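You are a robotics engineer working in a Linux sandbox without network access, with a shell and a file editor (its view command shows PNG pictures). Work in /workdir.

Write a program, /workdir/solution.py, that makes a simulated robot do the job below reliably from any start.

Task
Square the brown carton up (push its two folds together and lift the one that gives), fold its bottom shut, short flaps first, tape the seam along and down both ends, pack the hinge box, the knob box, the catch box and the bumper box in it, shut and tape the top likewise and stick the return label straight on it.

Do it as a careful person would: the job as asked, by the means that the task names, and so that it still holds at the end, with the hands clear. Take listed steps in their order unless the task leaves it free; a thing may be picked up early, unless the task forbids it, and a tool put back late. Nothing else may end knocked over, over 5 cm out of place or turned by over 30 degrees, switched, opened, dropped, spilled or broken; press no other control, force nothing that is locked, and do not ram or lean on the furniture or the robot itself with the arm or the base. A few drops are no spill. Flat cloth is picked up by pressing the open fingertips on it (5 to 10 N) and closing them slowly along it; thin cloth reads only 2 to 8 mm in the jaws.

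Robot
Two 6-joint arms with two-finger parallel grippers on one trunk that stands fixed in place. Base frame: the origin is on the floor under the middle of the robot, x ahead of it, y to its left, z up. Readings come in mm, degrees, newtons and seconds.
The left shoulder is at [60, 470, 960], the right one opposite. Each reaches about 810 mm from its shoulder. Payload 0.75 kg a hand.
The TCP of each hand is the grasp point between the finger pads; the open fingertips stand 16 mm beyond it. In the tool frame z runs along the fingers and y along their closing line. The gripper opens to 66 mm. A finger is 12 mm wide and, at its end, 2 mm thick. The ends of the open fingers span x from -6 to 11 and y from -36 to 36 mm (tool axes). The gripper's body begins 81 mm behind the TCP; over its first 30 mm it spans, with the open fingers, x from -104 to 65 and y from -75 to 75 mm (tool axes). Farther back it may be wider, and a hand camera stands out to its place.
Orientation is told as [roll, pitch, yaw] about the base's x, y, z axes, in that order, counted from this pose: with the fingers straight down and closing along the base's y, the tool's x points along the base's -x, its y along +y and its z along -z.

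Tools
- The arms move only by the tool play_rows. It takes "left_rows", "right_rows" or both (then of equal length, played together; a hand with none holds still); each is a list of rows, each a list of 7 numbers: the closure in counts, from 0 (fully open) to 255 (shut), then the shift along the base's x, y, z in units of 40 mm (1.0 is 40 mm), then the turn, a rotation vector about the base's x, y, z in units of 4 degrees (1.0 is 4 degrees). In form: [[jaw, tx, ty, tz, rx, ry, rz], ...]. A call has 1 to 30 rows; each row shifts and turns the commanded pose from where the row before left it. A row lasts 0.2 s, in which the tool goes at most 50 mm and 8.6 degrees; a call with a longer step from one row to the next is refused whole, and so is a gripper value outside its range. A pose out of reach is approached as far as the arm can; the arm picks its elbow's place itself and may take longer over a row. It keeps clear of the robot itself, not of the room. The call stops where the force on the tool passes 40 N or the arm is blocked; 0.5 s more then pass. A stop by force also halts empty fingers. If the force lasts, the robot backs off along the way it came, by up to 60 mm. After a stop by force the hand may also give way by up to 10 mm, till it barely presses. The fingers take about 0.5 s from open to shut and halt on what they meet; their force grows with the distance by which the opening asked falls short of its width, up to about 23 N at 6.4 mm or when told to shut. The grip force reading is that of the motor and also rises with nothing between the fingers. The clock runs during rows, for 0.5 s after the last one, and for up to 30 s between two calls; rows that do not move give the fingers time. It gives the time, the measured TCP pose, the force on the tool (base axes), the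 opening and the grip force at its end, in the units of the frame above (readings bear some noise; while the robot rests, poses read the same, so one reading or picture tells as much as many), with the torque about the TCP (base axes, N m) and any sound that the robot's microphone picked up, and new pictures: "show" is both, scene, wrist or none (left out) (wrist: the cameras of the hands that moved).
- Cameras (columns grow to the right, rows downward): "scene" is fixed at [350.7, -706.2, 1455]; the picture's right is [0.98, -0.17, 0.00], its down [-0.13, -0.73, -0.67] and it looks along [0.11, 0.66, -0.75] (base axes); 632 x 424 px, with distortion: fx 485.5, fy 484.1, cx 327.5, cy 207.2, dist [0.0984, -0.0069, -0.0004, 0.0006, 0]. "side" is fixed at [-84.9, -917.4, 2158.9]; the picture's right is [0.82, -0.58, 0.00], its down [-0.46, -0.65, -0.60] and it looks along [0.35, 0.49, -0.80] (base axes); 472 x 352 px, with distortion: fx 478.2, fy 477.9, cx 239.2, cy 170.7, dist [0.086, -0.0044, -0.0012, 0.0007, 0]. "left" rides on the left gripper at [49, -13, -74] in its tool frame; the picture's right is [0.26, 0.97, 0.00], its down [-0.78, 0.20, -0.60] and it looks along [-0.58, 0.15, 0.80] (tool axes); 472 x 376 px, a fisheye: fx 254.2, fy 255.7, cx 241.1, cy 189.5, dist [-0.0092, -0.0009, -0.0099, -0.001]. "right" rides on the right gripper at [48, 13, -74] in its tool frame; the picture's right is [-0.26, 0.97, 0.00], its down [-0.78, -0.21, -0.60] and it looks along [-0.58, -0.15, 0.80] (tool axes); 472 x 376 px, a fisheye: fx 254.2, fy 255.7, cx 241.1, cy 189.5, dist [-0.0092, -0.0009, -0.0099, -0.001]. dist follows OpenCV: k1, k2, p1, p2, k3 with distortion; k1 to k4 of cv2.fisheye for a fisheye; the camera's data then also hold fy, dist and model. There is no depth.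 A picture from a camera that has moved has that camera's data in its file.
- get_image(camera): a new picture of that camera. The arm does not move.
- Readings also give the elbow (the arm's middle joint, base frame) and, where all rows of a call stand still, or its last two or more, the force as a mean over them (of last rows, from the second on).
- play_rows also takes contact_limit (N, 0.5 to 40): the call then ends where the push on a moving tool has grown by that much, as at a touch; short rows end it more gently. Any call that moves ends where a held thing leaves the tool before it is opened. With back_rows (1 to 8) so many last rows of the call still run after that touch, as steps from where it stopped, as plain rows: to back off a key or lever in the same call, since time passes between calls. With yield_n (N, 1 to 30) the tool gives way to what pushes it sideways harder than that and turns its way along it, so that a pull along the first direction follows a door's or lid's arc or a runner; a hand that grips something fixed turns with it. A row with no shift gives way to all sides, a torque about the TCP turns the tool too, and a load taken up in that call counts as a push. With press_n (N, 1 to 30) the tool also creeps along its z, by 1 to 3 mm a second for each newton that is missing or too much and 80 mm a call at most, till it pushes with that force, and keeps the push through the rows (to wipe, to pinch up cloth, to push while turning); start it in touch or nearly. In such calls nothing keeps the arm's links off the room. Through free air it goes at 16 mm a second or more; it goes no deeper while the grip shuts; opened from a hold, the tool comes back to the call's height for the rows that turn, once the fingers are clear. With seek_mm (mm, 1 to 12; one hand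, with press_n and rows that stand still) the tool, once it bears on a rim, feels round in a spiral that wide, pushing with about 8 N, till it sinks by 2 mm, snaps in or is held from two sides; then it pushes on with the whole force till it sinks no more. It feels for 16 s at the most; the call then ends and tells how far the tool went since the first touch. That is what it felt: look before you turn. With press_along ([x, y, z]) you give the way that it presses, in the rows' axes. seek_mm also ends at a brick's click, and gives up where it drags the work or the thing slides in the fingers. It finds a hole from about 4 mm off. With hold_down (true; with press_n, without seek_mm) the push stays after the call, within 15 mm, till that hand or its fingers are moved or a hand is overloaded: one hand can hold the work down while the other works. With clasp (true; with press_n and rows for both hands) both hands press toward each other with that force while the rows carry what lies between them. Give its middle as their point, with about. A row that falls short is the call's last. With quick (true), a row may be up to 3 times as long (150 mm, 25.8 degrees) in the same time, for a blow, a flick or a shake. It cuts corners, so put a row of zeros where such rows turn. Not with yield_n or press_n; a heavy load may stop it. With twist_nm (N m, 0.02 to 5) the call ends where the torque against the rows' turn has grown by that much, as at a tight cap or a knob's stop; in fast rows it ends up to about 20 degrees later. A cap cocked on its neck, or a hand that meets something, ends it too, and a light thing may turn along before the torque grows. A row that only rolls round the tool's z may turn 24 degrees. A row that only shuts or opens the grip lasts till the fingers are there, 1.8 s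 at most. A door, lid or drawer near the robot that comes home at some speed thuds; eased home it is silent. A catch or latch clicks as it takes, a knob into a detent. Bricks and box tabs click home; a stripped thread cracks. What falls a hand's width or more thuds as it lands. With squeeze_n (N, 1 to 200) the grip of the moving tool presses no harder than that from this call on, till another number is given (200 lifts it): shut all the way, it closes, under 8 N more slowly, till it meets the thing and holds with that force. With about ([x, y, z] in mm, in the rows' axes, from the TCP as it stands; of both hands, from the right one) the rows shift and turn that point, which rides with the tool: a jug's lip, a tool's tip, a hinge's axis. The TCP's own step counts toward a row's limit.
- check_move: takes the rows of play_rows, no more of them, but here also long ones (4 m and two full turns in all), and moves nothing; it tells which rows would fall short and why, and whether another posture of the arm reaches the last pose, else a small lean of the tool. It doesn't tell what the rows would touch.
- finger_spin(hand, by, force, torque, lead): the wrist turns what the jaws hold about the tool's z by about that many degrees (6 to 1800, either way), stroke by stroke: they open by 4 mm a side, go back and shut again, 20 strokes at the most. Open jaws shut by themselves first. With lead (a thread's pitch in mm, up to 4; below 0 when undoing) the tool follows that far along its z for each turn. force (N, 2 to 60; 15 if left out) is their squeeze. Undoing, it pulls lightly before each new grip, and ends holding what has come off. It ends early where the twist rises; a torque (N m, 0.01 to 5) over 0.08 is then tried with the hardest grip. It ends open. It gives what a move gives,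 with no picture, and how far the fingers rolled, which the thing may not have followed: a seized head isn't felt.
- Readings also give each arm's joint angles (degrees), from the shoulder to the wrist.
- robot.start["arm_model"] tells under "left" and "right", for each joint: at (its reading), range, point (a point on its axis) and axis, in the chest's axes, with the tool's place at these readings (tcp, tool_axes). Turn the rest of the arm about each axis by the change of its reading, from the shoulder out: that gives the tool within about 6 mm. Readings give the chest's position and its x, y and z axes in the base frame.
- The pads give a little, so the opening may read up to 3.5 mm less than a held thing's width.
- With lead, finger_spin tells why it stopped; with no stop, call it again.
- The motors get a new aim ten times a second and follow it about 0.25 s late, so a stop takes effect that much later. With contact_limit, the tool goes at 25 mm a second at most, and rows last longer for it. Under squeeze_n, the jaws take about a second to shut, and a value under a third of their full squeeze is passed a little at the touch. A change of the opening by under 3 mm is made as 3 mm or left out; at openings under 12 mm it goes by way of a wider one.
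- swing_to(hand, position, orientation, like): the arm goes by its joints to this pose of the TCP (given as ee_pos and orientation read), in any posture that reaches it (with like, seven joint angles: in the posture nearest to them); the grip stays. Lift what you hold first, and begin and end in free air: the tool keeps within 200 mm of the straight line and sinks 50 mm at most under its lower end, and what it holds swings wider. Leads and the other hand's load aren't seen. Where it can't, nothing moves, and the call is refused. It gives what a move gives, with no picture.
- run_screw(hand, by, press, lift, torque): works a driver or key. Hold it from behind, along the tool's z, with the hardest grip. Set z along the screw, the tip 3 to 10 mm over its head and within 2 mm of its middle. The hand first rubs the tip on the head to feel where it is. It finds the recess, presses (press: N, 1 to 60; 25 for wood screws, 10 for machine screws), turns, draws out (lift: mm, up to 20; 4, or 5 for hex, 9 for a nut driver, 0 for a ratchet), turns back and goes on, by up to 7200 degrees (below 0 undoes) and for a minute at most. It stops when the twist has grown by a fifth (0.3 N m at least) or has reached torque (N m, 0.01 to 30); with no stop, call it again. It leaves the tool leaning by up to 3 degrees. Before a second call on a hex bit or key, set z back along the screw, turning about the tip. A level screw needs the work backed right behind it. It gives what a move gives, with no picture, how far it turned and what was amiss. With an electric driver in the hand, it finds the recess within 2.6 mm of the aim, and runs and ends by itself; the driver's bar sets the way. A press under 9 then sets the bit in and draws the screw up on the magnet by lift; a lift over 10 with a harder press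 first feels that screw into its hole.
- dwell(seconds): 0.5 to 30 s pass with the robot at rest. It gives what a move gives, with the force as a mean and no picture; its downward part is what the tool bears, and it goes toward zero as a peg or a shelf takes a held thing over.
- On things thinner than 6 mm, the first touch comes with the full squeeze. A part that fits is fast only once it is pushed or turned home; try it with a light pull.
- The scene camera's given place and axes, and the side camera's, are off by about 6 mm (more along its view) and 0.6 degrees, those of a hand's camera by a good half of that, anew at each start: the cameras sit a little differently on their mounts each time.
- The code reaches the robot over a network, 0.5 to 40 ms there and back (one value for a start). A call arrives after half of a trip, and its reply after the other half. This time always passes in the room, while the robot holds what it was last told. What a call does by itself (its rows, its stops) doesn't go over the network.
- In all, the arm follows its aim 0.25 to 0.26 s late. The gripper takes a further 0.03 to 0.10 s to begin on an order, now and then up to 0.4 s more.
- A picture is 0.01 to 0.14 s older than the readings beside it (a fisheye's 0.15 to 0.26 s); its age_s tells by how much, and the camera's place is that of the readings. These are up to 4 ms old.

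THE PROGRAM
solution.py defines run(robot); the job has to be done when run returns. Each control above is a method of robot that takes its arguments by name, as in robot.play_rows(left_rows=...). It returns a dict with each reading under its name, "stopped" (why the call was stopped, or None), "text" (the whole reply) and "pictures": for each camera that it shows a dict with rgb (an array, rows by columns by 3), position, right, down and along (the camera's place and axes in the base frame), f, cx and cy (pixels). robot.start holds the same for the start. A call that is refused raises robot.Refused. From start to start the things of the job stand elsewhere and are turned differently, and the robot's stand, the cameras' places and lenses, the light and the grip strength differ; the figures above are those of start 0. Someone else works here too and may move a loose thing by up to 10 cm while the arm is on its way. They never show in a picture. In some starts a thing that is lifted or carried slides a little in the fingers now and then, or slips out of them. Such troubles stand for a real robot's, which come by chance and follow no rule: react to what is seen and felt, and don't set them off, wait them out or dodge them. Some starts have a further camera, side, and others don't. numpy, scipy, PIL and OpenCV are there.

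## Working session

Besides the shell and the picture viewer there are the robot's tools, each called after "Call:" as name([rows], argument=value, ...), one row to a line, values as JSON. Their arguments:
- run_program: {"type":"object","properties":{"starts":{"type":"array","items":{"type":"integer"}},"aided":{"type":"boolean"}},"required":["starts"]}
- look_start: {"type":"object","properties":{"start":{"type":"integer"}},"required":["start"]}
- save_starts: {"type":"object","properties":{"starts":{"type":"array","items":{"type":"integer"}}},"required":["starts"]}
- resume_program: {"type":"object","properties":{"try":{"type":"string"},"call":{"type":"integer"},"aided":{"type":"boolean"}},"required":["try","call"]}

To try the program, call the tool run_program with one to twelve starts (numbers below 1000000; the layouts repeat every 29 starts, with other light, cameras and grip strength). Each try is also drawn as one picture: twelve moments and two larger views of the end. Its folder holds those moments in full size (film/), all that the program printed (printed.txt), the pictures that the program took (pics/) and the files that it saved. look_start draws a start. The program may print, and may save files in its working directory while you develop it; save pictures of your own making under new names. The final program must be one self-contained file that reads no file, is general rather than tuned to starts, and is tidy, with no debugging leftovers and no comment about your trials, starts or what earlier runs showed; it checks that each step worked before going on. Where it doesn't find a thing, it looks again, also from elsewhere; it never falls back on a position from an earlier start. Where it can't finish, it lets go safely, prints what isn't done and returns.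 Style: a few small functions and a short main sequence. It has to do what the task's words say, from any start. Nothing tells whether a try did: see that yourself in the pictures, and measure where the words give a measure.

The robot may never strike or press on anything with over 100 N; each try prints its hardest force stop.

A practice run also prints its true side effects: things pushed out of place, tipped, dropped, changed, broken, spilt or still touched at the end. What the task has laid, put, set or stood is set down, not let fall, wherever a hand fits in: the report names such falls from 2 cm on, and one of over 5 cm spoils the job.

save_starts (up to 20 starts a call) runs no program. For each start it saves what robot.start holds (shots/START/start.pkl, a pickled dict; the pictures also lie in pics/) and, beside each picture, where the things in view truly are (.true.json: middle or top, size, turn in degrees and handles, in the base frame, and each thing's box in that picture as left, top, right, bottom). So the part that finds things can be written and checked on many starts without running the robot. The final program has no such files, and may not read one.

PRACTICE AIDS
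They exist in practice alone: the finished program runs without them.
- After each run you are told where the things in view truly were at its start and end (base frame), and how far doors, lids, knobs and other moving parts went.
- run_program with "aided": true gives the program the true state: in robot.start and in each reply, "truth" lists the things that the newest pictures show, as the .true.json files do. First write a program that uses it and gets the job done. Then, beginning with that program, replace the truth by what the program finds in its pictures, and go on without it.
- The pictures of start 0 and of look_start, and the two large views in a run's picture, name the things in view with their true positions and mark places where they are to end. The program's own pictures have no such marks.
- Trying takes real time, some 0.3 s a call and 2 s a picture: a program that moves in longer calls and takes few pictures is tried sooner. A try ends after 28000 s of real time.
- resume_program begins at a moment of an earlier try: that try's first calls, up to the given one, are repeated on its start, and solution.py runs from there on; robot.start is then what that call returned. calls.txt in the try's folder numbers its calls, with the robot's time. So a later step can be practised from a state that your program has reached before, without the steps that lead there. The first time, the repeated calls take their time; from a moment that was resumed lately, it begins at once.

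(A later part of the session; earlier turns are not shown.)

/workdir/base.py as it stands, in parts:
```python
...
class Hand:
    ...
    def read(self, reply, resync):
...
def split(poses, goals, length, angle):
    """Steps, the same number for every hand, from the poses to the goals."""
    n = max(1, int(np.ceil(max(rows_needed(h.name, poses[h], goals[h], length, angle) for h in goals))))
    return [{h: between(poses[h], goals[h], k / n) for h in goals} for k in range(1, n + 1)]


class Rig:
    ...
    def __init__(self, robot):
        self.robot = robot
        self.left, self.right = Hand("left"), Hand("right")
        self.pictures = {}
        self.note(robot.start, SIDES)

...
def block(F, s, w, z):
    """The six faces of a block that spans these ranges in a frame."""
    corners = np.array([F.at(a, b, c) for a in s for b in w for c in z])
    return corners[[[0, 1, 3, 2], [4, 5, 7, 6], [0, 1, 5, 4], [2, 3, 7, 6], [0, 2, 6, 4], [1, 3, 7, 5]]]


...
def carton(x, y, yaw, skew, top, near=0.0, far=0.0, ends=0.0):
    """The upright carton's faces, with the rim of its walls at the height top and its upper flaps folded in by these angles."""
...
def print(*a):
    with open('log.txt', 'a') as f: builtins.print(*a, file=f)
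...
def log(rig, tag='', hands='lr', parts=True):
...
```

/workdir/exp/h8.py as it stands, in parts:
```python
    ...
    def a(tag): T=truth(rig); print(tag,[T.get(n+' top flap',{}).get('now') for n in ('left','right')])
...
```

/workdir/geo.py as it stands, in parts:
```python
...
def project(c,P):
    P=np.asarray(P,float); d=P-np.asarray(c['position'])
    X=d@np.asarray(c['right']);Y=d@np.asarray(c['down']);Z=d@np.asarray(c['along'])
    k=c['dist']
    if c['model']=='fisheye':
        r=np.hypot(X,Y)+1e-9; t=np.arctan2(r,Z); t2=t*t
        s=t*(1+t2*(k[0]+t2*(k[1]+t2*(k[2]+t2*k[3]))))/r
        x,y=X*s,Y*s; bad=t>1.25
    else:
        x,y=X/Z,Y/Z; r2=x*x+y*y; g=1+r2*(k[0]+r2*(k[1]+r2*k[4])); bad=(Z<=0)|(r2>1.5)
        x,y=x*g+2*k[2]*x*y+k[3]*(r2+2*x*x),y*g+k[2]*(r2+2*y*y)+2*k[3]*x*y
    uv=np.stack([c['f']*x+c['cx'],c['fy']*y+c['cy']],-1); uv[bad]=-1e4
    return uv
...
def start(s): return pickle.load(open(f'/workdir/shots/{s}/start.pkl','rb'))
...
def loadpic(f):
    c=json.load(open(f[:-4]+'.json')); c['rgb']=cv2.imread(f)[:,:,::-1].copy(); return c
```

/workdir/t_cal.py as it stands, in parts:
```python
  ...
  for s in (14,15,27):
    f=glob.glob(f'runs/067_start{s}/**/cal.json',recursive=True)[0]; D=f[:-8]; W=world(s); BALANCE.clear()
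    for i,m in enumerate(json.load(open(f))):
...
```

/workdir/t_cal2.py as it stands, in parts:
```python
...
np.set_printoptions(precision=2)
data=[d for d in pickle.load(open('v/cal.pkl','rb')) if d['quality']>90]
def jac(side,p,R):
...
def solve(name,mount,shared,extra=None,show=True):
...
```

```bash
mkdir -p /workdir/s && cd /workdir && cat > s/1geo.py <<'E'
"""Erects, packs, tapes and labels the carton. Millimetres, degrees and newtons, in the base frame."""
import cv2
import numpy as np
from scipy.linalg import block_diag
from scipy.spatial.transform import Rotation

TABLE = 740.0
UP = np.array([0.0, 0.0, 1.0])
SHOULDER = {"left": np.array([60.0, 470.0, 960.0]), "right": np.array([60.0, -470.0, 960.0])}
TIP = 16.0
OPEN, SHUT = 0, 255
BOXES = {"catch": ("red", 70, 44, 28), "bumper": ("yellow", 60, 40, 24), "hinge": ("blue", 92, 50, 30), "knob": ("green", 78, 52, 40)}


class Failed(Exception):
    pass


# ---------------------------------------------------------------- geometry

def vec(*v):
    return np.array(v, float)


def unit(v):
    return np.asarray(v, float) / np.linalg.norm(v)


def sin(deg):
    return np.sin(np.radians(deg))


def cos(deg):
    return np.cos(np.radians(deg))


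def heading(deg):
    return vec(cos(deg), sin(deg), 0)


def bearing(v):
    return float(np.degrees(np.arctan2(v[1], v[0])))


def wrap(deg, about=0.0, period=360.0):
    return (deg - about + period / 2) % period - period / 2 + about


def spun(degrees):
    return cv2.Rodrigues(np.radians(degrees))[0]


def turn(axis, deg):
    return spun(unit(axis) * deg)


def rotvec(R):
    return Rotation.from_matrix(R).as_rotvec(degrees=True)


def tool(azimuth, tilt, roll=0.0):
    """Tool axes: the fingers lean from straight down by tilt towards azimuth, then roll about themselves."""
    return turn(UP, azimuth) @ turn((0, 1, 0), -tilt) @ np.diag([-1.0, 1, -1]) @ turn(UP, roll)


def at_tip(point, R, *jaw, aside=0.0):
    """The way point that puts the fingertips at a point; with aside, the upper fingertip that far from the middle (lower, if negative)."""
    return (point - TIP * R[:, 2] - np.sign(R[2, 1]) * aside * R[:, 1], R, *jaw)


def jaw_for(width):
    return int(round(SHUT * (1 - width / 66)))


class Frame:
    """A place on the table. Its coordinates are s along u, w along v (to the left of u) and z above the table."""

    def __init__(self, x, y, yaw):
        self.c, self.yaw, self.u, self.v = vec(x, y, TABLE), yaw, heading(yaw), heading(yaw + 90)
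        self.pose = vec(x, y, yaw)

    def at(self, s, w, z):
        return self.c + s * self.u + w * self.v + z * UP

    def of(self, p):
        return (p - self.c) @ np.array([self.u, self.v, UP]).T

    def moved(self, s, w, by=0.0):
        return Frame(*self.at(s, w, 0)[:2], self.yaw + by)


# ---------------------------------------------------------------- the arm

def joints(side, p, R):
    """Waist, shoulder, elbow, forearm roll, wrist bend and wrist roll for a TCP pose; the arm is straight if it is too far."""
    w = p - 200 * R[:, 2] - SHOULDER[side]
    d = np.clip(np.linalg.norm(w), 60, 605.8)
    upper = np.degrees(np.arctan2(np.hypot(w[0], w[1]), w[2]) - np.arccos((305.9 ** 2 + d * d - 300 ** 2) / (2 * 305.9 * d)))
    fore = upper + 180 - np.degrees(np.arccos((305.9 ** 2 + 300 ** 2 - d * d) / (2 * 305.9 * 300)))
    M = tool(bearing(w), 180 - fore).T @ R
    return vec(bearing(w), upper - 11.3, fore - upper + 11.3, bearing(M[:, 2]), bearing((M[2, 2], np.hypot(*M[:2, 2]))), bearing((-M[2, 0], M[2, 1])))


def posed(side, q):
    """The TCP pose for these joint angles."""
    out, upper, fore = heading(q[0]), q[1] + 11.3, q[1] + q[2]
    wrist = SHOULDER[side] + 305.9 * (sin(upper) * out + cos(upper) * UP) + 300 * (sin(fore) * out + cos(fore) * UP)
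    R = tool(q[0], 180 - fore) @ turn(UP, q[3]) @ turn((0, 1, 0), q[4]) @ turn(UP, q[5])
    return wrist + 200 * R[:, 2], R


def nudged(side, p, R, change):
    """The pose after the joints have turned a little."""
    q = joints(side, p, R)
    after, R = posed(side, q + change)
    return p + after - posed(side, q)[0], R


def slack(side, p, R, *_):
    """Degrees that the tightest joint has left at a pose; negative where the pose can't be had."""
    q = joints(side, p, R)[1:]
    return min(*(q - (-99, 18, -168, 12, -168)), *((68, 175, 168, 122, 168) - q))


def ease(side, path):
    """The least slack along a path; negative where the wrist would have to flip."""
    flips = np.abs(np.diff([joints(side, *w[:2]) for w in path], axis=0)).max(initial=0) > 170
    return min(-50 if flips else 99, *(slack(side, *w) for w in path))


def lattice(x, y, z):
    return np.stack(np.meshgrid(*(np.linspace(a, b, 2 + int((b - a) / 14)) for a, b in (x, y, z))), -1).reshape(-1, 3)


# Points of the hand behind its fingers, in tool axes: finger roots, rail, both cameras and wrist.
BODY = np.vstack([lattice((-37, 20), (-60, 60), (-75, -52)), lattice((-22, 22), (-75, 75), (-100, -75)), lattice((45, 65), (-26, 26), (-92, -72)),
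                  lattice((-104, -55), (-21, 21), (-125, -80)), lattice((-28, 28), (-35, 35), (-215, -100))])
FINGERS = np.array([(x, side * (33 + thick * share), z) for z, thick in ((16, 2), (4, 7), (-8, 13), (-20, 18), (-35, 25))
                    for x in (-7, 11) for side in (-1, 1) for share in (0, 1)], float)
HAND = np.vstack([BODY, FINGERS])


def above(p, R, floor):
    """The pose, raised if need be till all of the hand is that high above the table."""
    return p + max(0, TABLE + floor - p[2] - (HAND @ R[2]).min()) * UP, R


def within_reach(side, p, R):
    """The pose, drawn towards the shoulder if it would stretch the arm."""
    w = p - 200 * R[:, 2] - SHOULDER[side]
    excess = np.hypot(*w[:2]) - np.sqrt(max(598 ** 2 - w[2] ** 2, 0))
    return p - max(excess, 0) * heading(bearing(w)), R
E
cat > s/2see.py <<'E'


# ---------------------------------------------------------------- pictures

# Each paint's typical log(red / green) and log(blue / green), once the picture is balanced on the table's colour.
PAINTS = {"table": [(-.29, 0), (-.21, -.01)], "dark": [(0, 0), (-.06, .08), (.05, -.09)], "card": [(.19, -.28), (.26, -.41)],
          "orange": [(.4, -.53), (.42, -.8)], "yellow": [(.21, -.95), (.18, -.68)], "red": [(.7, -.08)], "blue": [(-.4, .42), (-.22, .3)],
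          "green": [(-.47, -.35), (-.28, -.2)], "grass": [(0, -.33), (-.03, -.6), (-.04, -.82), (.08, -.48)], "white": []}
CAMERAS = ("left", "right", "scene", "side")


class Calibration:
    """For each camera, the error of its mounting (shift, turn) and the zero errors of the six joints that carry it."""

    def __init__(self):
        self.errors, self.balance = np.zeros((4, 12)), {}
        on_hand, fixed = [2.5] * 3 + [0.3] * 3 + [1, 0.8, 1, 2.5, 2, 2.5], [5] * 3 + [0.5] * 3 + [1] * 6
        self.trust = np.diag(vec(*on_hand * 2, *fixed * 2) ** -2)

    def of(self, camera):
        return self.errors[CAMERAS.index(camera)]


def paint_map(rgb, camera, balances):
    """The index of each pixel's paint."""
    level = np.log(cv2.GaussianBlur(rgb, (0, 0), 0.7) + 4)
    tone = np.dstack([level[..., 0] - level[..., 1], level[..., 2] - level[..., 1], level.mean(-1)])
    table = tone[(tone[..., 0] < -0.17) & (abs(tone[..., 1]) < 0.16) & (tone[..., 2] > 3.8)]
    if len(table) > 6000:
        balances[camera] = np.median(table, axis=0) + (0.29, 0, 0)
    tone -= balances.get(camera, vec(0, 0, 4.7))
    kinds, samples = zip(*[(i, s) for i, paint in enumerate(PAINTS.values()) for s in paint])
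    paint = np.uint8(kinds)[np.argmin([(tone[..., 0] - a) ** 2 + (tone[..., 1] - b) ** 2 for a, b in samples], axis=0)]
    paint[(paint == 1) & (tone[..., 2] > 0.05)] = len(PAINTS) - 1
    paint[rgb.max(-1) < 22] = 1
    return paint


class View:
    """A picture and its camera, which is fixed or rides on a hand whose pose was read."""

    def __init__(self, camera, data, calibration, read=None):
        self.camera, self.data, self.calibration, self.read = camera, data, calibration, read
        self.rgb = np.float32(data["rgb"])
        self.paint = paint_map(self.rgb, camera, calibration.balance)
        p, R = read or (np.zeros(3), np.eye(3))
        self.mount = (data["position"] - p) @ R, R.T @ np.column_stack([data[k] for k in ("right", "down", "along")])

    def shows(self, paints, hiding=("dark",)):
        """1 where the picture has one of the paints, 0 where something may hide them, else -1."""
        return np.float32([1 if name in paints else 0 if name in hiding else -1 for name in PAINTS])[self.paint]

    def place(self, errors=None):
        errors = self.calibration.of(self.camera) if errors is None else errors
        p, R = nudged(self.camera, *self.read, errors[6:]) if self.read else (np.zeros(3), np.eye(3))
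        return p + R @ (self.mount[0] + errors[:3]), R @ self.mount[1] @ spun(errors[3:6])

    def pixels(self, points, errors=None):
        origin, axes = self.place(errors)
        x, y, z = np.moveaxis((points - origin) @ axes, -1, 0)
        k = self.data["dist"]
        if self.data["model"] == "fisheye":
            r = np.hypot(x, y) + 1e-9
            angle = np.arctan2(r, z)
            scale = angle / r * np.polyval([*k[3::-1], 1], np.minimum(angle, 1.2) ** 2)
        else:
            z = np.maximum(z, 1)
            scale = np.polyval([k[4], k[1], k[0], 1], np.minimum((x * x + y * y) / z / z, 1.5)) / z
        return np.stack([self.data["f"] * x * scale + self.data["cx"], self.data["fy"] * y * scale + self.data["cy"]], -1)


def sample(image, pixels, smooth=cv2.INTER_NEAREST):
    return cv2.remap(image, np.float32(pixels), None, smooth)


def rim(faces, count=12):
    """Points round each four-cornered face."""
    return faces[:, :, None] + (np.arange(count) + 0.5)[:, None] / count * (np.roll(faces, -1, 1) - faces)[:, :, None]


def cover(view, pixels):
    mask = np.zeros(view.paint.shape, np.uint8)
    for face in pixels:
        cv2.fillPoly(mask, [np.int32(8 * np.clip(face.reshape(-1, 2), -3000, 3000))], 1, shift=3)
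    return mask


def match(view, evidence, pixels, reach):
    """The points of a thing's outline that have an edge of the picture within reach: their numbers, normals, edge places and
    weights. Last, how much outline lies on an edge, and how much is in plain sight."""
    mask, along = cover(view, pixels), np.gradient(pixels, axis=2).reshape(-1, 2)
    pixels, step = pixels.reshape(-1, 2), np.linalg.norm(along, axis=1)
    normal = along[:, ::-1] * (1, -1) / (step[:, None] + 1e-9)
    outward = np.diff(np.int8(sample(mask, pixels[:, None] + vec(2.5, -2.5)[:, None] * normal[:, None])))[:, 0]
    which = np.flatnonzero(outward * (pixels > 4).all(1) * (pixels < vec(*mask.shape[::-1]) - 5).all(1))
    if not len(which):
        return which, normal[which], pixels[which], step[which], np.zeros(2)
    normal, offsets = normal[which] * outward[which, None], np.arange(-reach - 4.0, reach + 5)
    lines = pixels[which, None] + offsets[:, None] * normal[:, None]
    seen = sample(evidence, lines)
    edge = cv2.filter2D(seen, -1, vec(1, 1, 1, 0, 0, 0, -1, -1, -1)[None] / 6) > 0.8
    nearest = offsets[np.argmin(np.where(edge, abs(offsets), 99), axis=1)]
    slope = np.linalg.norm(np.gradient(sample(view.rgb, lines, cv2.INTER_LINEAR), axis=1), axis=2)
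    weight = slope ** 4 * edge * (abs(offsets - nearest[:, None]) < 4) + 1e-9
    shift, found, share = weight @ offsets / weight.sum(1), edge.any(1), np.minimum(step[which], 12) / 12
    agrees = found & (abs(shift) < 2.5)
    plain = agrees | (seen[:, [reach, -reach - 1]] != 0).all(1)
    return which[found], normal[found], (pixels[which] + shift[:, None] * normal)[found], share[found], vec(share @ agrees, share @ plain)


def slopes_of(view, outlines, errors, found):
    """How far each matched point misses its edge, and how that changes with the shape's parameters and the camera's errors."""
    which, normal, edges = found[:3]
    miss = lambda points, errors: ((view.pixels(points.reshape(-1, 3)[which], errors) - edges) * normal).sum(1)
    base = miss(outlines[0], errors)
    changed = [miss(points, errors) for points in outlines[1:]] + [miss(outlines[0], errors + 0.01 * e) for e in np.eye(12)]
    return base, (np.array(changed) - base).T / 0.01


class Fit:
    """A shape's parameters, fitted to its outline in some views together with the calibration and a little play in each view."""

    def __init__(self, shape, guess, doubt, views, evidence, reaches=(30, 22, 14, 8, 5, 5)):
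        self.calibration, n = views[0].calibration, len(guess)
        prior = np.r_[guess, self.calibration.errors.ravel(), np.zeros(6 * len(views))]
        trust = block_diag(np.diag((vec(*doubt) + 1e-3) ** -2), self.calibration.trust, np.diag(np.tile([1.0] * 3 + [16] * 3, len(views))))
        spread = np.zeros((len(views), 12, len(prior)))
        for i, view in enumerate(views):
            spread[i, :, n + 12 * CAMERAS.index(view.camera):][:, :12] = np.eye(12)
            spread[i, :6, n + 48 + 6 * i:][:, :6] = np.eye(6)
        x = prior.copy()
        for reach in reaches:
            outlines = [rim(shape(*x[:n] + 0.01 * e)) for e in np.eye(n + 1, n, -1)]
            found = [match(view, seen, view.pixels(outlines[0], to @ x), reach) for view, seen, to in zip(views, evidence, spread)]
            parts = [slopes_of(view, outlines, to @ x, f) for view, to, f in zip(views, spread, found)]
            slopes = np.vstack([s @ np.vstack([np.eye(n, len(x)), to]) for (_, s), to in zip(parts, spread)])
            base, share, step = np.concatenate([b for b, _ in parts]), np.concatenate([f[3] for f in found]), np.zeros(len(x))
            for _ in range(6):
                weighted = slopes.T * share / 6 / (1 + ((base + slopes @ step) / (0.3 * reach)) ** 2) ** 2
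                step = -np.linalg.solve(weighted @ slopes + trust, weighted @ base + trust @ (x - prior))
            x += step
        covariance = np.linalg.inv(weighted @ slopes + trust)
        self.values, self.doubt = x[:n], np.sqrt(np.diag(covariance))[:n]
        self.errors, self.covariance = x[n:n + 48].reshape(4, 12), covariance[n:n + 48, n:n + 48]
        self.agreed, self.plain = sum(f[4] for f in found)
        self.score, self.share = 2 * self.agreed - self.plain, self.agreed / (self.plain + 1)

    def learn(self):
        self.calibration.errors, self.calibration.trust = self.errors, np.linalg.inv(self.covariance)


# ---------------------------------------------------------------- the things' shapes

def block(F, s, w, z):
    """The six faces of a block that spans these ranges in a frame."""
    corners = np.array([F.at(a, b, c) for a in s for b in w for c in z])
    return corners[[[0, 1, 3, 2], [4, 5, 7, 6], [0, 1, 5, 4], [2, 3, 7, 6], [0, 2, 6, 4], [1, 3, 7, 5]]]


def box_shape(name):
    _, length, width, height = BOXES[name]
    return lambda x, y, yaw, z=0.0: block(Frame(x, y, yaw), (-length / 2, length / 2), (-width / 2, width / 2), (z, z + height))


def flat_carton(x, y, yaw):
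    F = Frame(x, y, yaw)
    return np.concatenate([block(F, (-186, 35), (-127, 127), (0, 4)), block(F, (35, 186), (-123, 123), (2, 6)),
                           block(F, (-186, -35), (-123, 123), (6, 10)), block(F, (-35, 186), (-127, 127), (9, 12.5))])


def upright_carton(x, y, yaw, skew, top, near, far, ends):
    """The carton with the rim of its walls at the height top, and its upper flaps folded in by these angles."""
    F = Frame(x, y, yaw)
    F.u = heading(yaw)
    F.v = heading(yaw + 90 + skew)
    faces = [*block(F, (-113.5, 113.5), (-78.5, 78.5), (0, top))]
    for side, angle in ((-1, near), (1, far)):
        w, z = side * (77.5 - 76 * sin(angle)), top + 1 + 76 * cos(angle)
        faces.append([F.at(-110, side * 77.5, top), F.at(110, side * 77.5, top), F.at(110, w, z), F.at(-110, w, z)])
        s, z = side * (112.5 - 76 * sin(ends)), top - 3 + 76 * cos(ends)
        faces.append([F.at(side * 112.5, -74, top - 3), F.at(side * 112.5, 74, top - 3), F.at(s, 74, z), F.at(s, -74, z)])
    return np.array(faces)
E
cat > vis.py <<'E'
import glob,json,pickle,time
exec(''.join(open(f).read() for f in sorted(glob.glob('/workdir/s/[0-8]*.py'))))
from geo import loadpic,start
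from geo import truth as shot_truth
np.set_printoptions(precision=1,suppress=True,linewidth=200)
CAM={'left':vec(49,-13,-74),'right':vec(48,13,-74)}
CAX={'left':np.array([[.26,.97,0],[-.78,.2,-.6],[-.58,.15,.8]]),'right':np.array([[-.26,.97,0],[-.78,-.21,-.6],[-.58,-.15,.8]])}
def as_view(n,c,cal):
    c={k:(np.array(x) if isinstance(x,list) else x) for k,x in c.items()}; read=None
    if n in CAM:
        U,_,Vt=np.linalg.svd(np.array([c[k] for k in ('right','down','along')]).T@CAX[n]); R=U@Vt; read=(c['position']-R@CAM[n],R)
    return View(n,c,cal,read)
def load(f,cal): return as_view(f[:-4].split('_')[-1],loadpic(f),cal)
COL=np.uint8([(0,128,128),(30,30,30),(170,120,70),(255,120,0),(255,255,0),(255,0,0),(0,0,255),(0,200,0),(100,130,30),(255,255,255)])
def draw(v,faces,errors=None,paint=False,k=1.5,crop=None):
    im=cv2.resize(COL[v.paint] if paint else np.uint8(v.rgb),None,fx=k,fy=k,interpolation=cv2.INTER_NEAREST if paint else cv2.INTER_CUBIC)
    if faces is not None:
        px=v.pixels(rim(faces),errors).reshape(-1,2)
        for p in px:
            if abs(p).max()<2000: cv2.circle(im,(int((p[0]+.5)*k),int((p[1]+.5)*k)),1 if k>1.2 else 0,(255,0,255),-1)
        if crop:
            c=np.clip(np.median(px,0)*k-crop/2,0,np.maximum(vec(*im.shape[1::-1])-crop,0)).astype(int); im=im[c[1]:c[1]+crop,c[0]:c[0]+crop]
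    return im
def sheet(ims,cols,f='v/a.png'):
    h=max(i.shape[0] for i in ims); w=max(i.shape[1] for i in ims); out=np.zeros((h*-(-len(ims)//cols),w*cols,3),np.uint8)
    for n,i in enumerate(ims): out[n//cols*h:n//cols*h+i.shape[0],n%cols*w:n%cols*w+i.shape[1]]=i
    cv2.imwrite(f,out[:,:,::-1])
def true_flat(T):
    t=T['brown carton back wall']; u=unit(np.cross(UP,t['axis'])); u*=-np.sign(u[1]); c=vec(*t['centre'])-75*u; return vec(*c[:2],bearing(u))
E
cat > t_cal3.py <<'E'
from vis import *
data=pickle.load(open('v/cal.pkl','rb')); rng=np.random.default_rng(0)
for s in (14,15,27):
  D=glob.glob(f'runs/067_start{s}/**/cal.json',recursive=True)[0][:-8]; T=shot_truth(s); ds=[d for d in data if d['start']==s]
  for k in (0,3,5,20):
    cal=Calibration(); V=[as_view(n,c,cal) for n,c in start(s)['pictures'].items() if n!='side']
    for i in [*rng.permutation(20)[:k],*20+rng.permutation(20)[:k]]: V.append(load(f"{D}cal_{i}_{ds[i]['side']}.png",cal))
    t=time.time(); g=true_flat(T); f=Fit(flat_carton,g+(10,-10,3),(50,50,20),V,[v.shows(['card']) for v in V],(40,40,30,22,14,8,5,5)); f.learn(); out=[f.values-g,round(f.share,2)]
    for n in BOXES:
        b=T[n+' box']; g=vec(*b['centre'][:2],b['yaw']); f=Fit(box_shape(n),g+(3,3,5),(30,30,30),V,[v.shows([BOXES[n][0],'white']) for v in V],(14,8,5,5)); f.learn(); out+=[f.values-g,round(f.share,2)]
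    res=[]
    for d in ds:
        v=load(f"{D}cal_{ds.index(d)}_{d['side']}.png",cal) if 0 else None
        p,R=nudged(d['side'],vec(*d['p']),np.array(d['R']),cal.of(d['side'])[6:]); m=cal.of(d['side'])
        res.append(np.r_[p-d['p']+R@m[:3],rotvec(R@np.array(d['R']).T)]-d['e'])
    print(s,k,'%.1fs'%(time.time()-t),*out); print('      res rms',np.sqrt((np.array(res)**2).mean(0)),'L',cal.of('left'),'R',cal.of('right'))
E
python3 t_cal3.py
```

```text
14 0 0.4s [-4.7 -6.7 -0. ] 0.98 [-4.4 -3.2 -0.2] 0.95 [-3.7 -3.8 -0.8] 0.79 [-3.4 -3.3  1.3] 0.96 [-4.3 -3.2 -0.7] 0.97
      res rms [6.  4.9 4.1 0.5 0.9 0.5] L [ 0.3  0.3  0.   0.   0.  -0.   0.4 -0.1  0.2 -1.2  0.7 -1.8] R [-0.2 -0.1 -0.4  0.  -0.   0.  -0.6 -0.3 -0.3  1.8  0.2  1.8]
14 3 1.3s [-2.8 -2.6  0.4] 0.95 [-5.  -0.8  0.1] 0.93 [-3.6 -0.8  0.2] 0.85 [-2.8 -0.8  1.2] 0.97 [-3.7 -0.2 -0.1] 0.95
      res rms [3.8 4.  2.7 0.4 0.8 0.4] L [-2.1  2.1  1.2 -0.2  0.2  0.1  0.6 -0.3  0.1 -1.7  0.9 -2. ] R [-0.5  1.9 -1.5  0.1  0.   0.  -0.3 -0.3  0.2  1.3 -0.5  1.7]
14 5 1.9s [-0.4  2.2  0.3] 0.94 [-3.9  3.1  0.2] 0.89 [-2.2  3.6  0.7] 0.8 [-1.5  2.2  1.5] 0.96 [-2.3  4.7  0.6] 0.97
      res rms [3.3 3.7 2.4 0.3 0.8 0.7] L [-1.9  2.2  0.3  0.1  0.1  0.   1.  -0.5  0.3 -1.5  1.  -2.1] R [-1.5  0.3 -1.6  0.2  0.1  0.1  0.  -0.2  0.1  1.  -1.   1.9]
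14 20 7.9s [2.6 2.5 0.6] 0.93 [-1.3  3.   0.2] 0.86 [0.2 3.9 0.5] 0.8 [0.3 2.  1.2] 0.96 [-0.4  5.   0.5] 0.94
      res rms [3.9 4.2 2.4 0.3 0.8 0.7] L [-0.6  3.3 -0.3 -0.1 -0.  -0.1  1.2 -0.2 -0.1 -1.6  1.  -1.8] R [-1.7  0.6 -1.9  0.2  0.1  0.1 -0.1  0.2 -0.4  1.  -0.8  1.7]
15 0 0.4s [-8.9  0.   0.5] 0.99 [-9.5  4.7 -0.3] 0.95 [-9.7  3.9 -0. ] 0.66 [-8.9  1.5  0. ] 0.96 [-8.6  3.7  0.1] 0.95
      res rms [4.  5.7 2.7 0.8 1.1 0.8] L [-0.3 -0.1 -0.1  0.  -0.  -0.   0.1  0.1 -0.1 -0.2 -0.2 -0.2] R [-0.3  0.4 -1.1  0.  -0.  -0.   0.2 -0.5 -0.6  0.8  1.3 -1.3]
15 3 1.2s [ 1.6 -1.8  0.1] 0.97 [ 1.9  0.9 -0.5] 0.96 [ 2.   1.9 -0.6] 0.63 [ 1.1 -0.  -0.3] 0.97 [ 2.4  1.9 -0.3] 0.92
      res rms [3.3 4.6 2.9 0.5 1.  0.4] L [-0.6 -0.9 -0.1 -0.  -0.2 -0.1 -0.3  0.2 -0.   0.7 -1.4 -0. ] R [-0.2 -0.5 -1.9  0.1  0.  -0.   0.1 -0.4  0.2 -0.  -0.1 -1.2]
15 5 1.7s [1.6 1.3 0.1] 0.95 [ 2.3  3.8 -0.3] 0.98 [ 1.6  3.7 -0.1] 0.58 [1.6 2.2 0.1] 0.98 [ 2.2  3.4 -0. ] 0.9
      res rms [3.3 4.  2.8 0.5 1.  0.4] L [-2.  -1.1 -0.5  0.1 -0.1 -0.1 -0.3  0.   0.2  0.8 -1.5 -0.2] R [-1.  -1.  -3.5  0.2  0.1  0.1  0.3 -0.1 -0.1 -0.1 -0.1 -0.9]
15 20 7.4s [ 2.9 -0.4 -0.1] 0.96 [ 4.5  2.7 -0.5] 0.98 [ 3.9  2.9 -0.4] 0.55 [ 4.   2.  -0.7] 0.98 [ 4.5  3.6 -0.7] 0.86
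      res rms [3.9 4.1 2.3 0.5 0.9 0.3] L [-1.5 -0.8 -0.7 -0.  -0.2 -0.1 -0.3  0.3  0.   0.9 -1.5  0.1] R [-0.  -0.7 -6.4  0.2  0.2  0.1  0.   0.5 -0.7 -0.1  0.1 -0.9]
27 0 0.4s [-7.7  6.7 -0.6] 0.98 [-4.6  4.8  0.4] 0.94 [-1.9  2.7 -1.1] 0.59 [-3.9  4.1 -0.8] 0.95 [-2.8  2.3 -0.9] 0.92
      res rms [10.2 11.2  3.1  1.2  1.1  1. ] L [ 0.1 -0.  -0.1  0.  -0.  -0.1  0.4 -0.1 -0.1 -4.1 -0.1 -2.7] R [-0.2  0.4 -1.4  0.  -0.  -0.1  0.3 -0.4 -0.6  1.8  2.5 -1.2]
27 3 1.2s [ 2.6 -4.8 -0.5] 0.96 [ 3.6 -4.4 -0.6] 0.95 [ 6.3 -2.6 -0.5] 0.61 [ 2.9 -3.  -0.8] 0.96 [ 2.8 -2.7 -0.4] 0.93
      res rms [3.1 4.9 2.4 0.3 0.8 0.4] L [ 0.7  2.5  0.1 -0.2  0.1  0.   2.1  0.2 -0.7 -6.4 -0.2 -1. ] R [ 2.8 -0.3 -3.3  0.2  0.1  0.  -1.5 -0.6  0.2  1.6  1.9 -3.3]
27 5 1.8s [ 1.9 -5.2 -0.2] 0.96 [ 2.5 -3.9 -0.9] 0.96 [ 6.  -3.4 -0.4] 0.58 [ 2.5 -3.6 -0.5] 0.97 [ 2.5 -2.9  0. ] 0.91
      res rms [3.1 5.1 2.3 0.3 0.7 0.3] L [ 0.9  2.1  0.1 -0.1  0.1  0.   2.1  0.  -0.4 -6.5 -0.4 -0.9] R [ 1.4 -1.5 -5.3  0.3  0.1  0.1 -1.5 -0.6  0.3  1.5  2.  -3.3]
27 20 8.8s [ 1.  -6.1 -0.6] 0.94 [ 2.9 -4.8 -0.6] 0.97 [ 3.4 -3.  -0.5] 0.71 [ 2.5 -4.2 -0.6] 0.97 [ 2.8 -4.8 -0.2] 0.87
      res rms [2.1 6.9 2.3 0.4 0.7 0.5] L [ 0.1  2.1  0.5 -0.   0.1  0.   2.1  0.1 -0.6 -6.6 -0.4 -0.7] R [ 6.2 -3.6 -6.9  0.   0.3  0.2 -1.6 -0.   0.1  1.7  1.5 -3.4]
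```

```bash
cd /workdir; ls; wc -l s/*.py src/*.py exp/h*.py; cat s/1geo.py
```

```text
P
P1
P2
P3
P4
__pycache__
base.py
exp
geo.py
last.sh
mk.sh
mont.py
pics
runs
s
shots
solution.py
src
start0
t_a.py
t_cal.py
t_cal2.py
t_cal3.py
t_cl.py
t_cl2.py
t_col.py
t_col2.py
t_fit.py
t_gun.py
t_id.py
t_id2.py
t_js.py
t_k.py
t_kin.py
t_kp.py
t_lag.py
t_lay.py
t_lay2.py
t_pack.py
t_pack2.py
t_shape.py
t_st.py
t_tape.py
t_tape2.py
t_truth.py
t_v1.py
t_view.py
v
vis.py
  152 s/1geo.py
  182 s/2see.py
  237 src/core.py
  114 src/dev.py
  280 src/lib.py
  152 src/lib_old.py
  138 src/see.py
   21 exp/h1.py
   22 exp/h10.py
   11 exp/h2.py
   16 exp/h3.py
   12 exp/h4.py
   11 exp/h5.py
   17 exp/h6.py
   12 exp/h7.py
   13 exp/h8.py
    3 exp/h9.py
 1393 total
"""Erects, packs, tapes and labels the carton. Millimetres, degrees and newtons, in the base frame."""
import cv2
import numpy as np
from scipy.linalg import block_diag
from scipy.spatial.transform import Rotation

TABLE = 740.0
UP = np.array([0.0, 0.0, 1.0])
SHOULDER = {"left": np.array([60.0, 470.0, 960.0]), "right": np.array([60.0, -470.0, 960.0])}
TIP = 16.0
OPEN, SHUT = 0, 255
BOXES = {"catch": ("red", 70, 44, 28), "bumper": ("yellow", 60, 40, 24), "hinge": ("blue", 92, 50, 30), "knob": ("green", 78, 52, 40)}


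class Failed(Exception):
    pass


# ---------------------------------------------------------------- geometry

def vec(*v):
    return np.array(v, float)


def unit(v):
    return np.asarray(v, float) / np.linalg.norm(v)


def sin(deg):
    return np.sin(np.radians(deg))


def cos(deg):
    return np.cos(np.radians(deg))


def heading(deg):
    return vec(cos(deg), sin(deg), 0)


def bearing(v):
    return float(np.degrees(np.arctan2(v[1], v[0])))


def wrap(deg, about=0.0, period=360.0):
    return (deg - about + period / 2) % period - period / 2 + about


def spun(degrees):
    return cv2.Rodrigues(np.radians(degrees))[0]


def turn(axis, deg):
    return spun(unit(axis) * deg)


def rotvec(R):
    return Rotation.from_matrix(R).as_rotvec(degrees=True)


def tool(azimuth, tilt, roll=0.0):
    """Tool axes: the fingers lean from straight down by tilt towards azimuth, then roll about themselves."""
    return turn(UP, azimuth) @ turn((0, 1, 0), -tilt) @ np.diag([-1.0, 1, -1]) @ turn(UP, roll)


def at_tip(point, R, *jaw, aside=0.0):
    """The way point that puts the fingertips at a point; with aside, the upper fingertip that far from the middle (lower, if negative)."""
    return (point - TIP * R[:, 2] - np.sign(R[2, 1]) * aside * R[:, 1], R, *jaw)


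def jaw_for(width):
    return int(round(SHUT * (1 - width / 66)))


class Frame:
    """A place on the table. Its coordinates are s along u, w along v (to the left of u) and z above the table."""

    def __init__(self, x, y, yaw):
        self.c, self.yaw, self.u, self.v = vec(x, y, TABLE), yaw, heading(yaw), heading(yaw + 90)
        self.pose = vec(x, y, yaw)

    def at(self, s, w, z):
        return self.c + s * self.u + w * self.v + z * UP

    def of(self, p):
        return (p - self.c) @ np.array([self.u, self.v, UP]).T

    def moved(self, s, w, by=0.0):
        return Frame(*self.at(s, w, 0)[:2], self.yaw + by)


# ---------------------------------------------------------------- the arm

def joints(side, p, R):
    """Waist, shoulder, elbow, forearm roll, wrist bend and wrist roll for a TCP pose; the arm is straight if it is too far."""
    w = p - 200 * R[:, 2] - SHOULDER[side]
    d = np.clip(np.linalg.norm(w), 60, 605.8)
    upper = np.degrees(np.arctan2(np.hypot(w[0], w[1]), w[2]) - np.arccos((305.9 ** 2 + d * d - 300 ** 2) / (2 * 305.9 * d)))
    fore = upper + 180 - np.degrees(np.arccos((305.9 ** 2 + 300 ** 2 - d * d) / (2 * 305.9 * 300)))
    M = tool(bearing(w), 180 - fore).T @ R
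    return vec(bearing(w), upper - 11.3, fore - upper + 11.3, bearing(M[:, 2]), bearing((M[2, 2], np.hypot(*M[:2, 2]))), bearing((-M[2, 0], M[2, 1])))


def posed(side, q):
    """The TCP pose for these joint angles."""
    out, upper, fore = heading(q[0]), q[1] + 11.3, q[1] + q[2]
    wrist = SHOULDER[side] + 305.9 * (sin(upper) * out + cos(upper) * UP) + 300 * (sin(fore) * out + cos(fore) * UP)
    R = tool(q[0], 180 - fore) @ turn(UP, q[3]) @ turn((0, 1, 0), q[4]) @ turn(UP, q[5])
    return wrist + 200 * R[:, 2], R


def nudged(side, p, R, change):
    """The pose after the joints have turned a little."""
    q = joints(side, p, R)
    after, R = posed(side, q + change)
    return p + after - posed(side, q)[0], R


def slack(side, p, R, *_):
    """Degrees that the tightest joint has left at a pose; negative where the pose can't be had."""
    q = joints(side, p, R)[1:]
    return min(*(q - (-99, 18, -168, 12, -168)), *((68, 175, 168, 122, 168) - q))


def ease(side, path):
    """The least slack along a path; negative where the wrist would have to flip."""
    flips = np.abs(np.diff([joints(side, *w[:2]) for w in path], axis=0)).max(initial=0) > 170
    return min(-50 if flips else 99, *(slack(side, *w) for w in path))


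def lattice(x, y, z):
    return np.stack(np.meshgrid(*(np.linspace(a, b, 2 + int((b - a) / 14)) for a, b in (x, y, z))), -1).reshape(-1, 3)


# Points of the hand behind its fingers, in tool axes: finger roots, rail, both cameras and wrist.
BODY = np.vstack([lattice((-37, 20), (-60, 60), (-75, -52)), lattice((-22, 22), (-75, 75), (-100, -75)), lattice((45, 65), (-26, 26), (-92, -72)),
                  lattice((-104, -55), (-21, 21), (-125, -80)), lattice((-28, 28), (-35, 35), (-215, -100))])
FINGERS = np.array([(x, side * (33 + thick * share), z) for z, thick in ((16, 2), (4, 7), (-8, 13), (-20, 18), (-35, 25))
                    for x in (-7, 11) for side in (-1, 1) for share in (0, 1)], float)
HAND = np.vstack([BODY, FINGERS])


def above(p, R, floor):
    """The pose, raised if need be till all of the hand is that high above the table."""
    return p + max(0, TABLE + floor - p[2] - (HAND @ R[2]).min()) * UP, R


def within_reach(side, p, R):
    """The pose, drawn towards the shoulder if it would stretch the arm."""
    w = p - 200 * R[:, 2] - SHOULDER[side]
    excess = np.hypot(*w[:2]) - np.sqrt(max(598 ** 2 - w[2] ** 2, 0))
    return p - max(excess, 0) * heading(bearing(w)), R
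```

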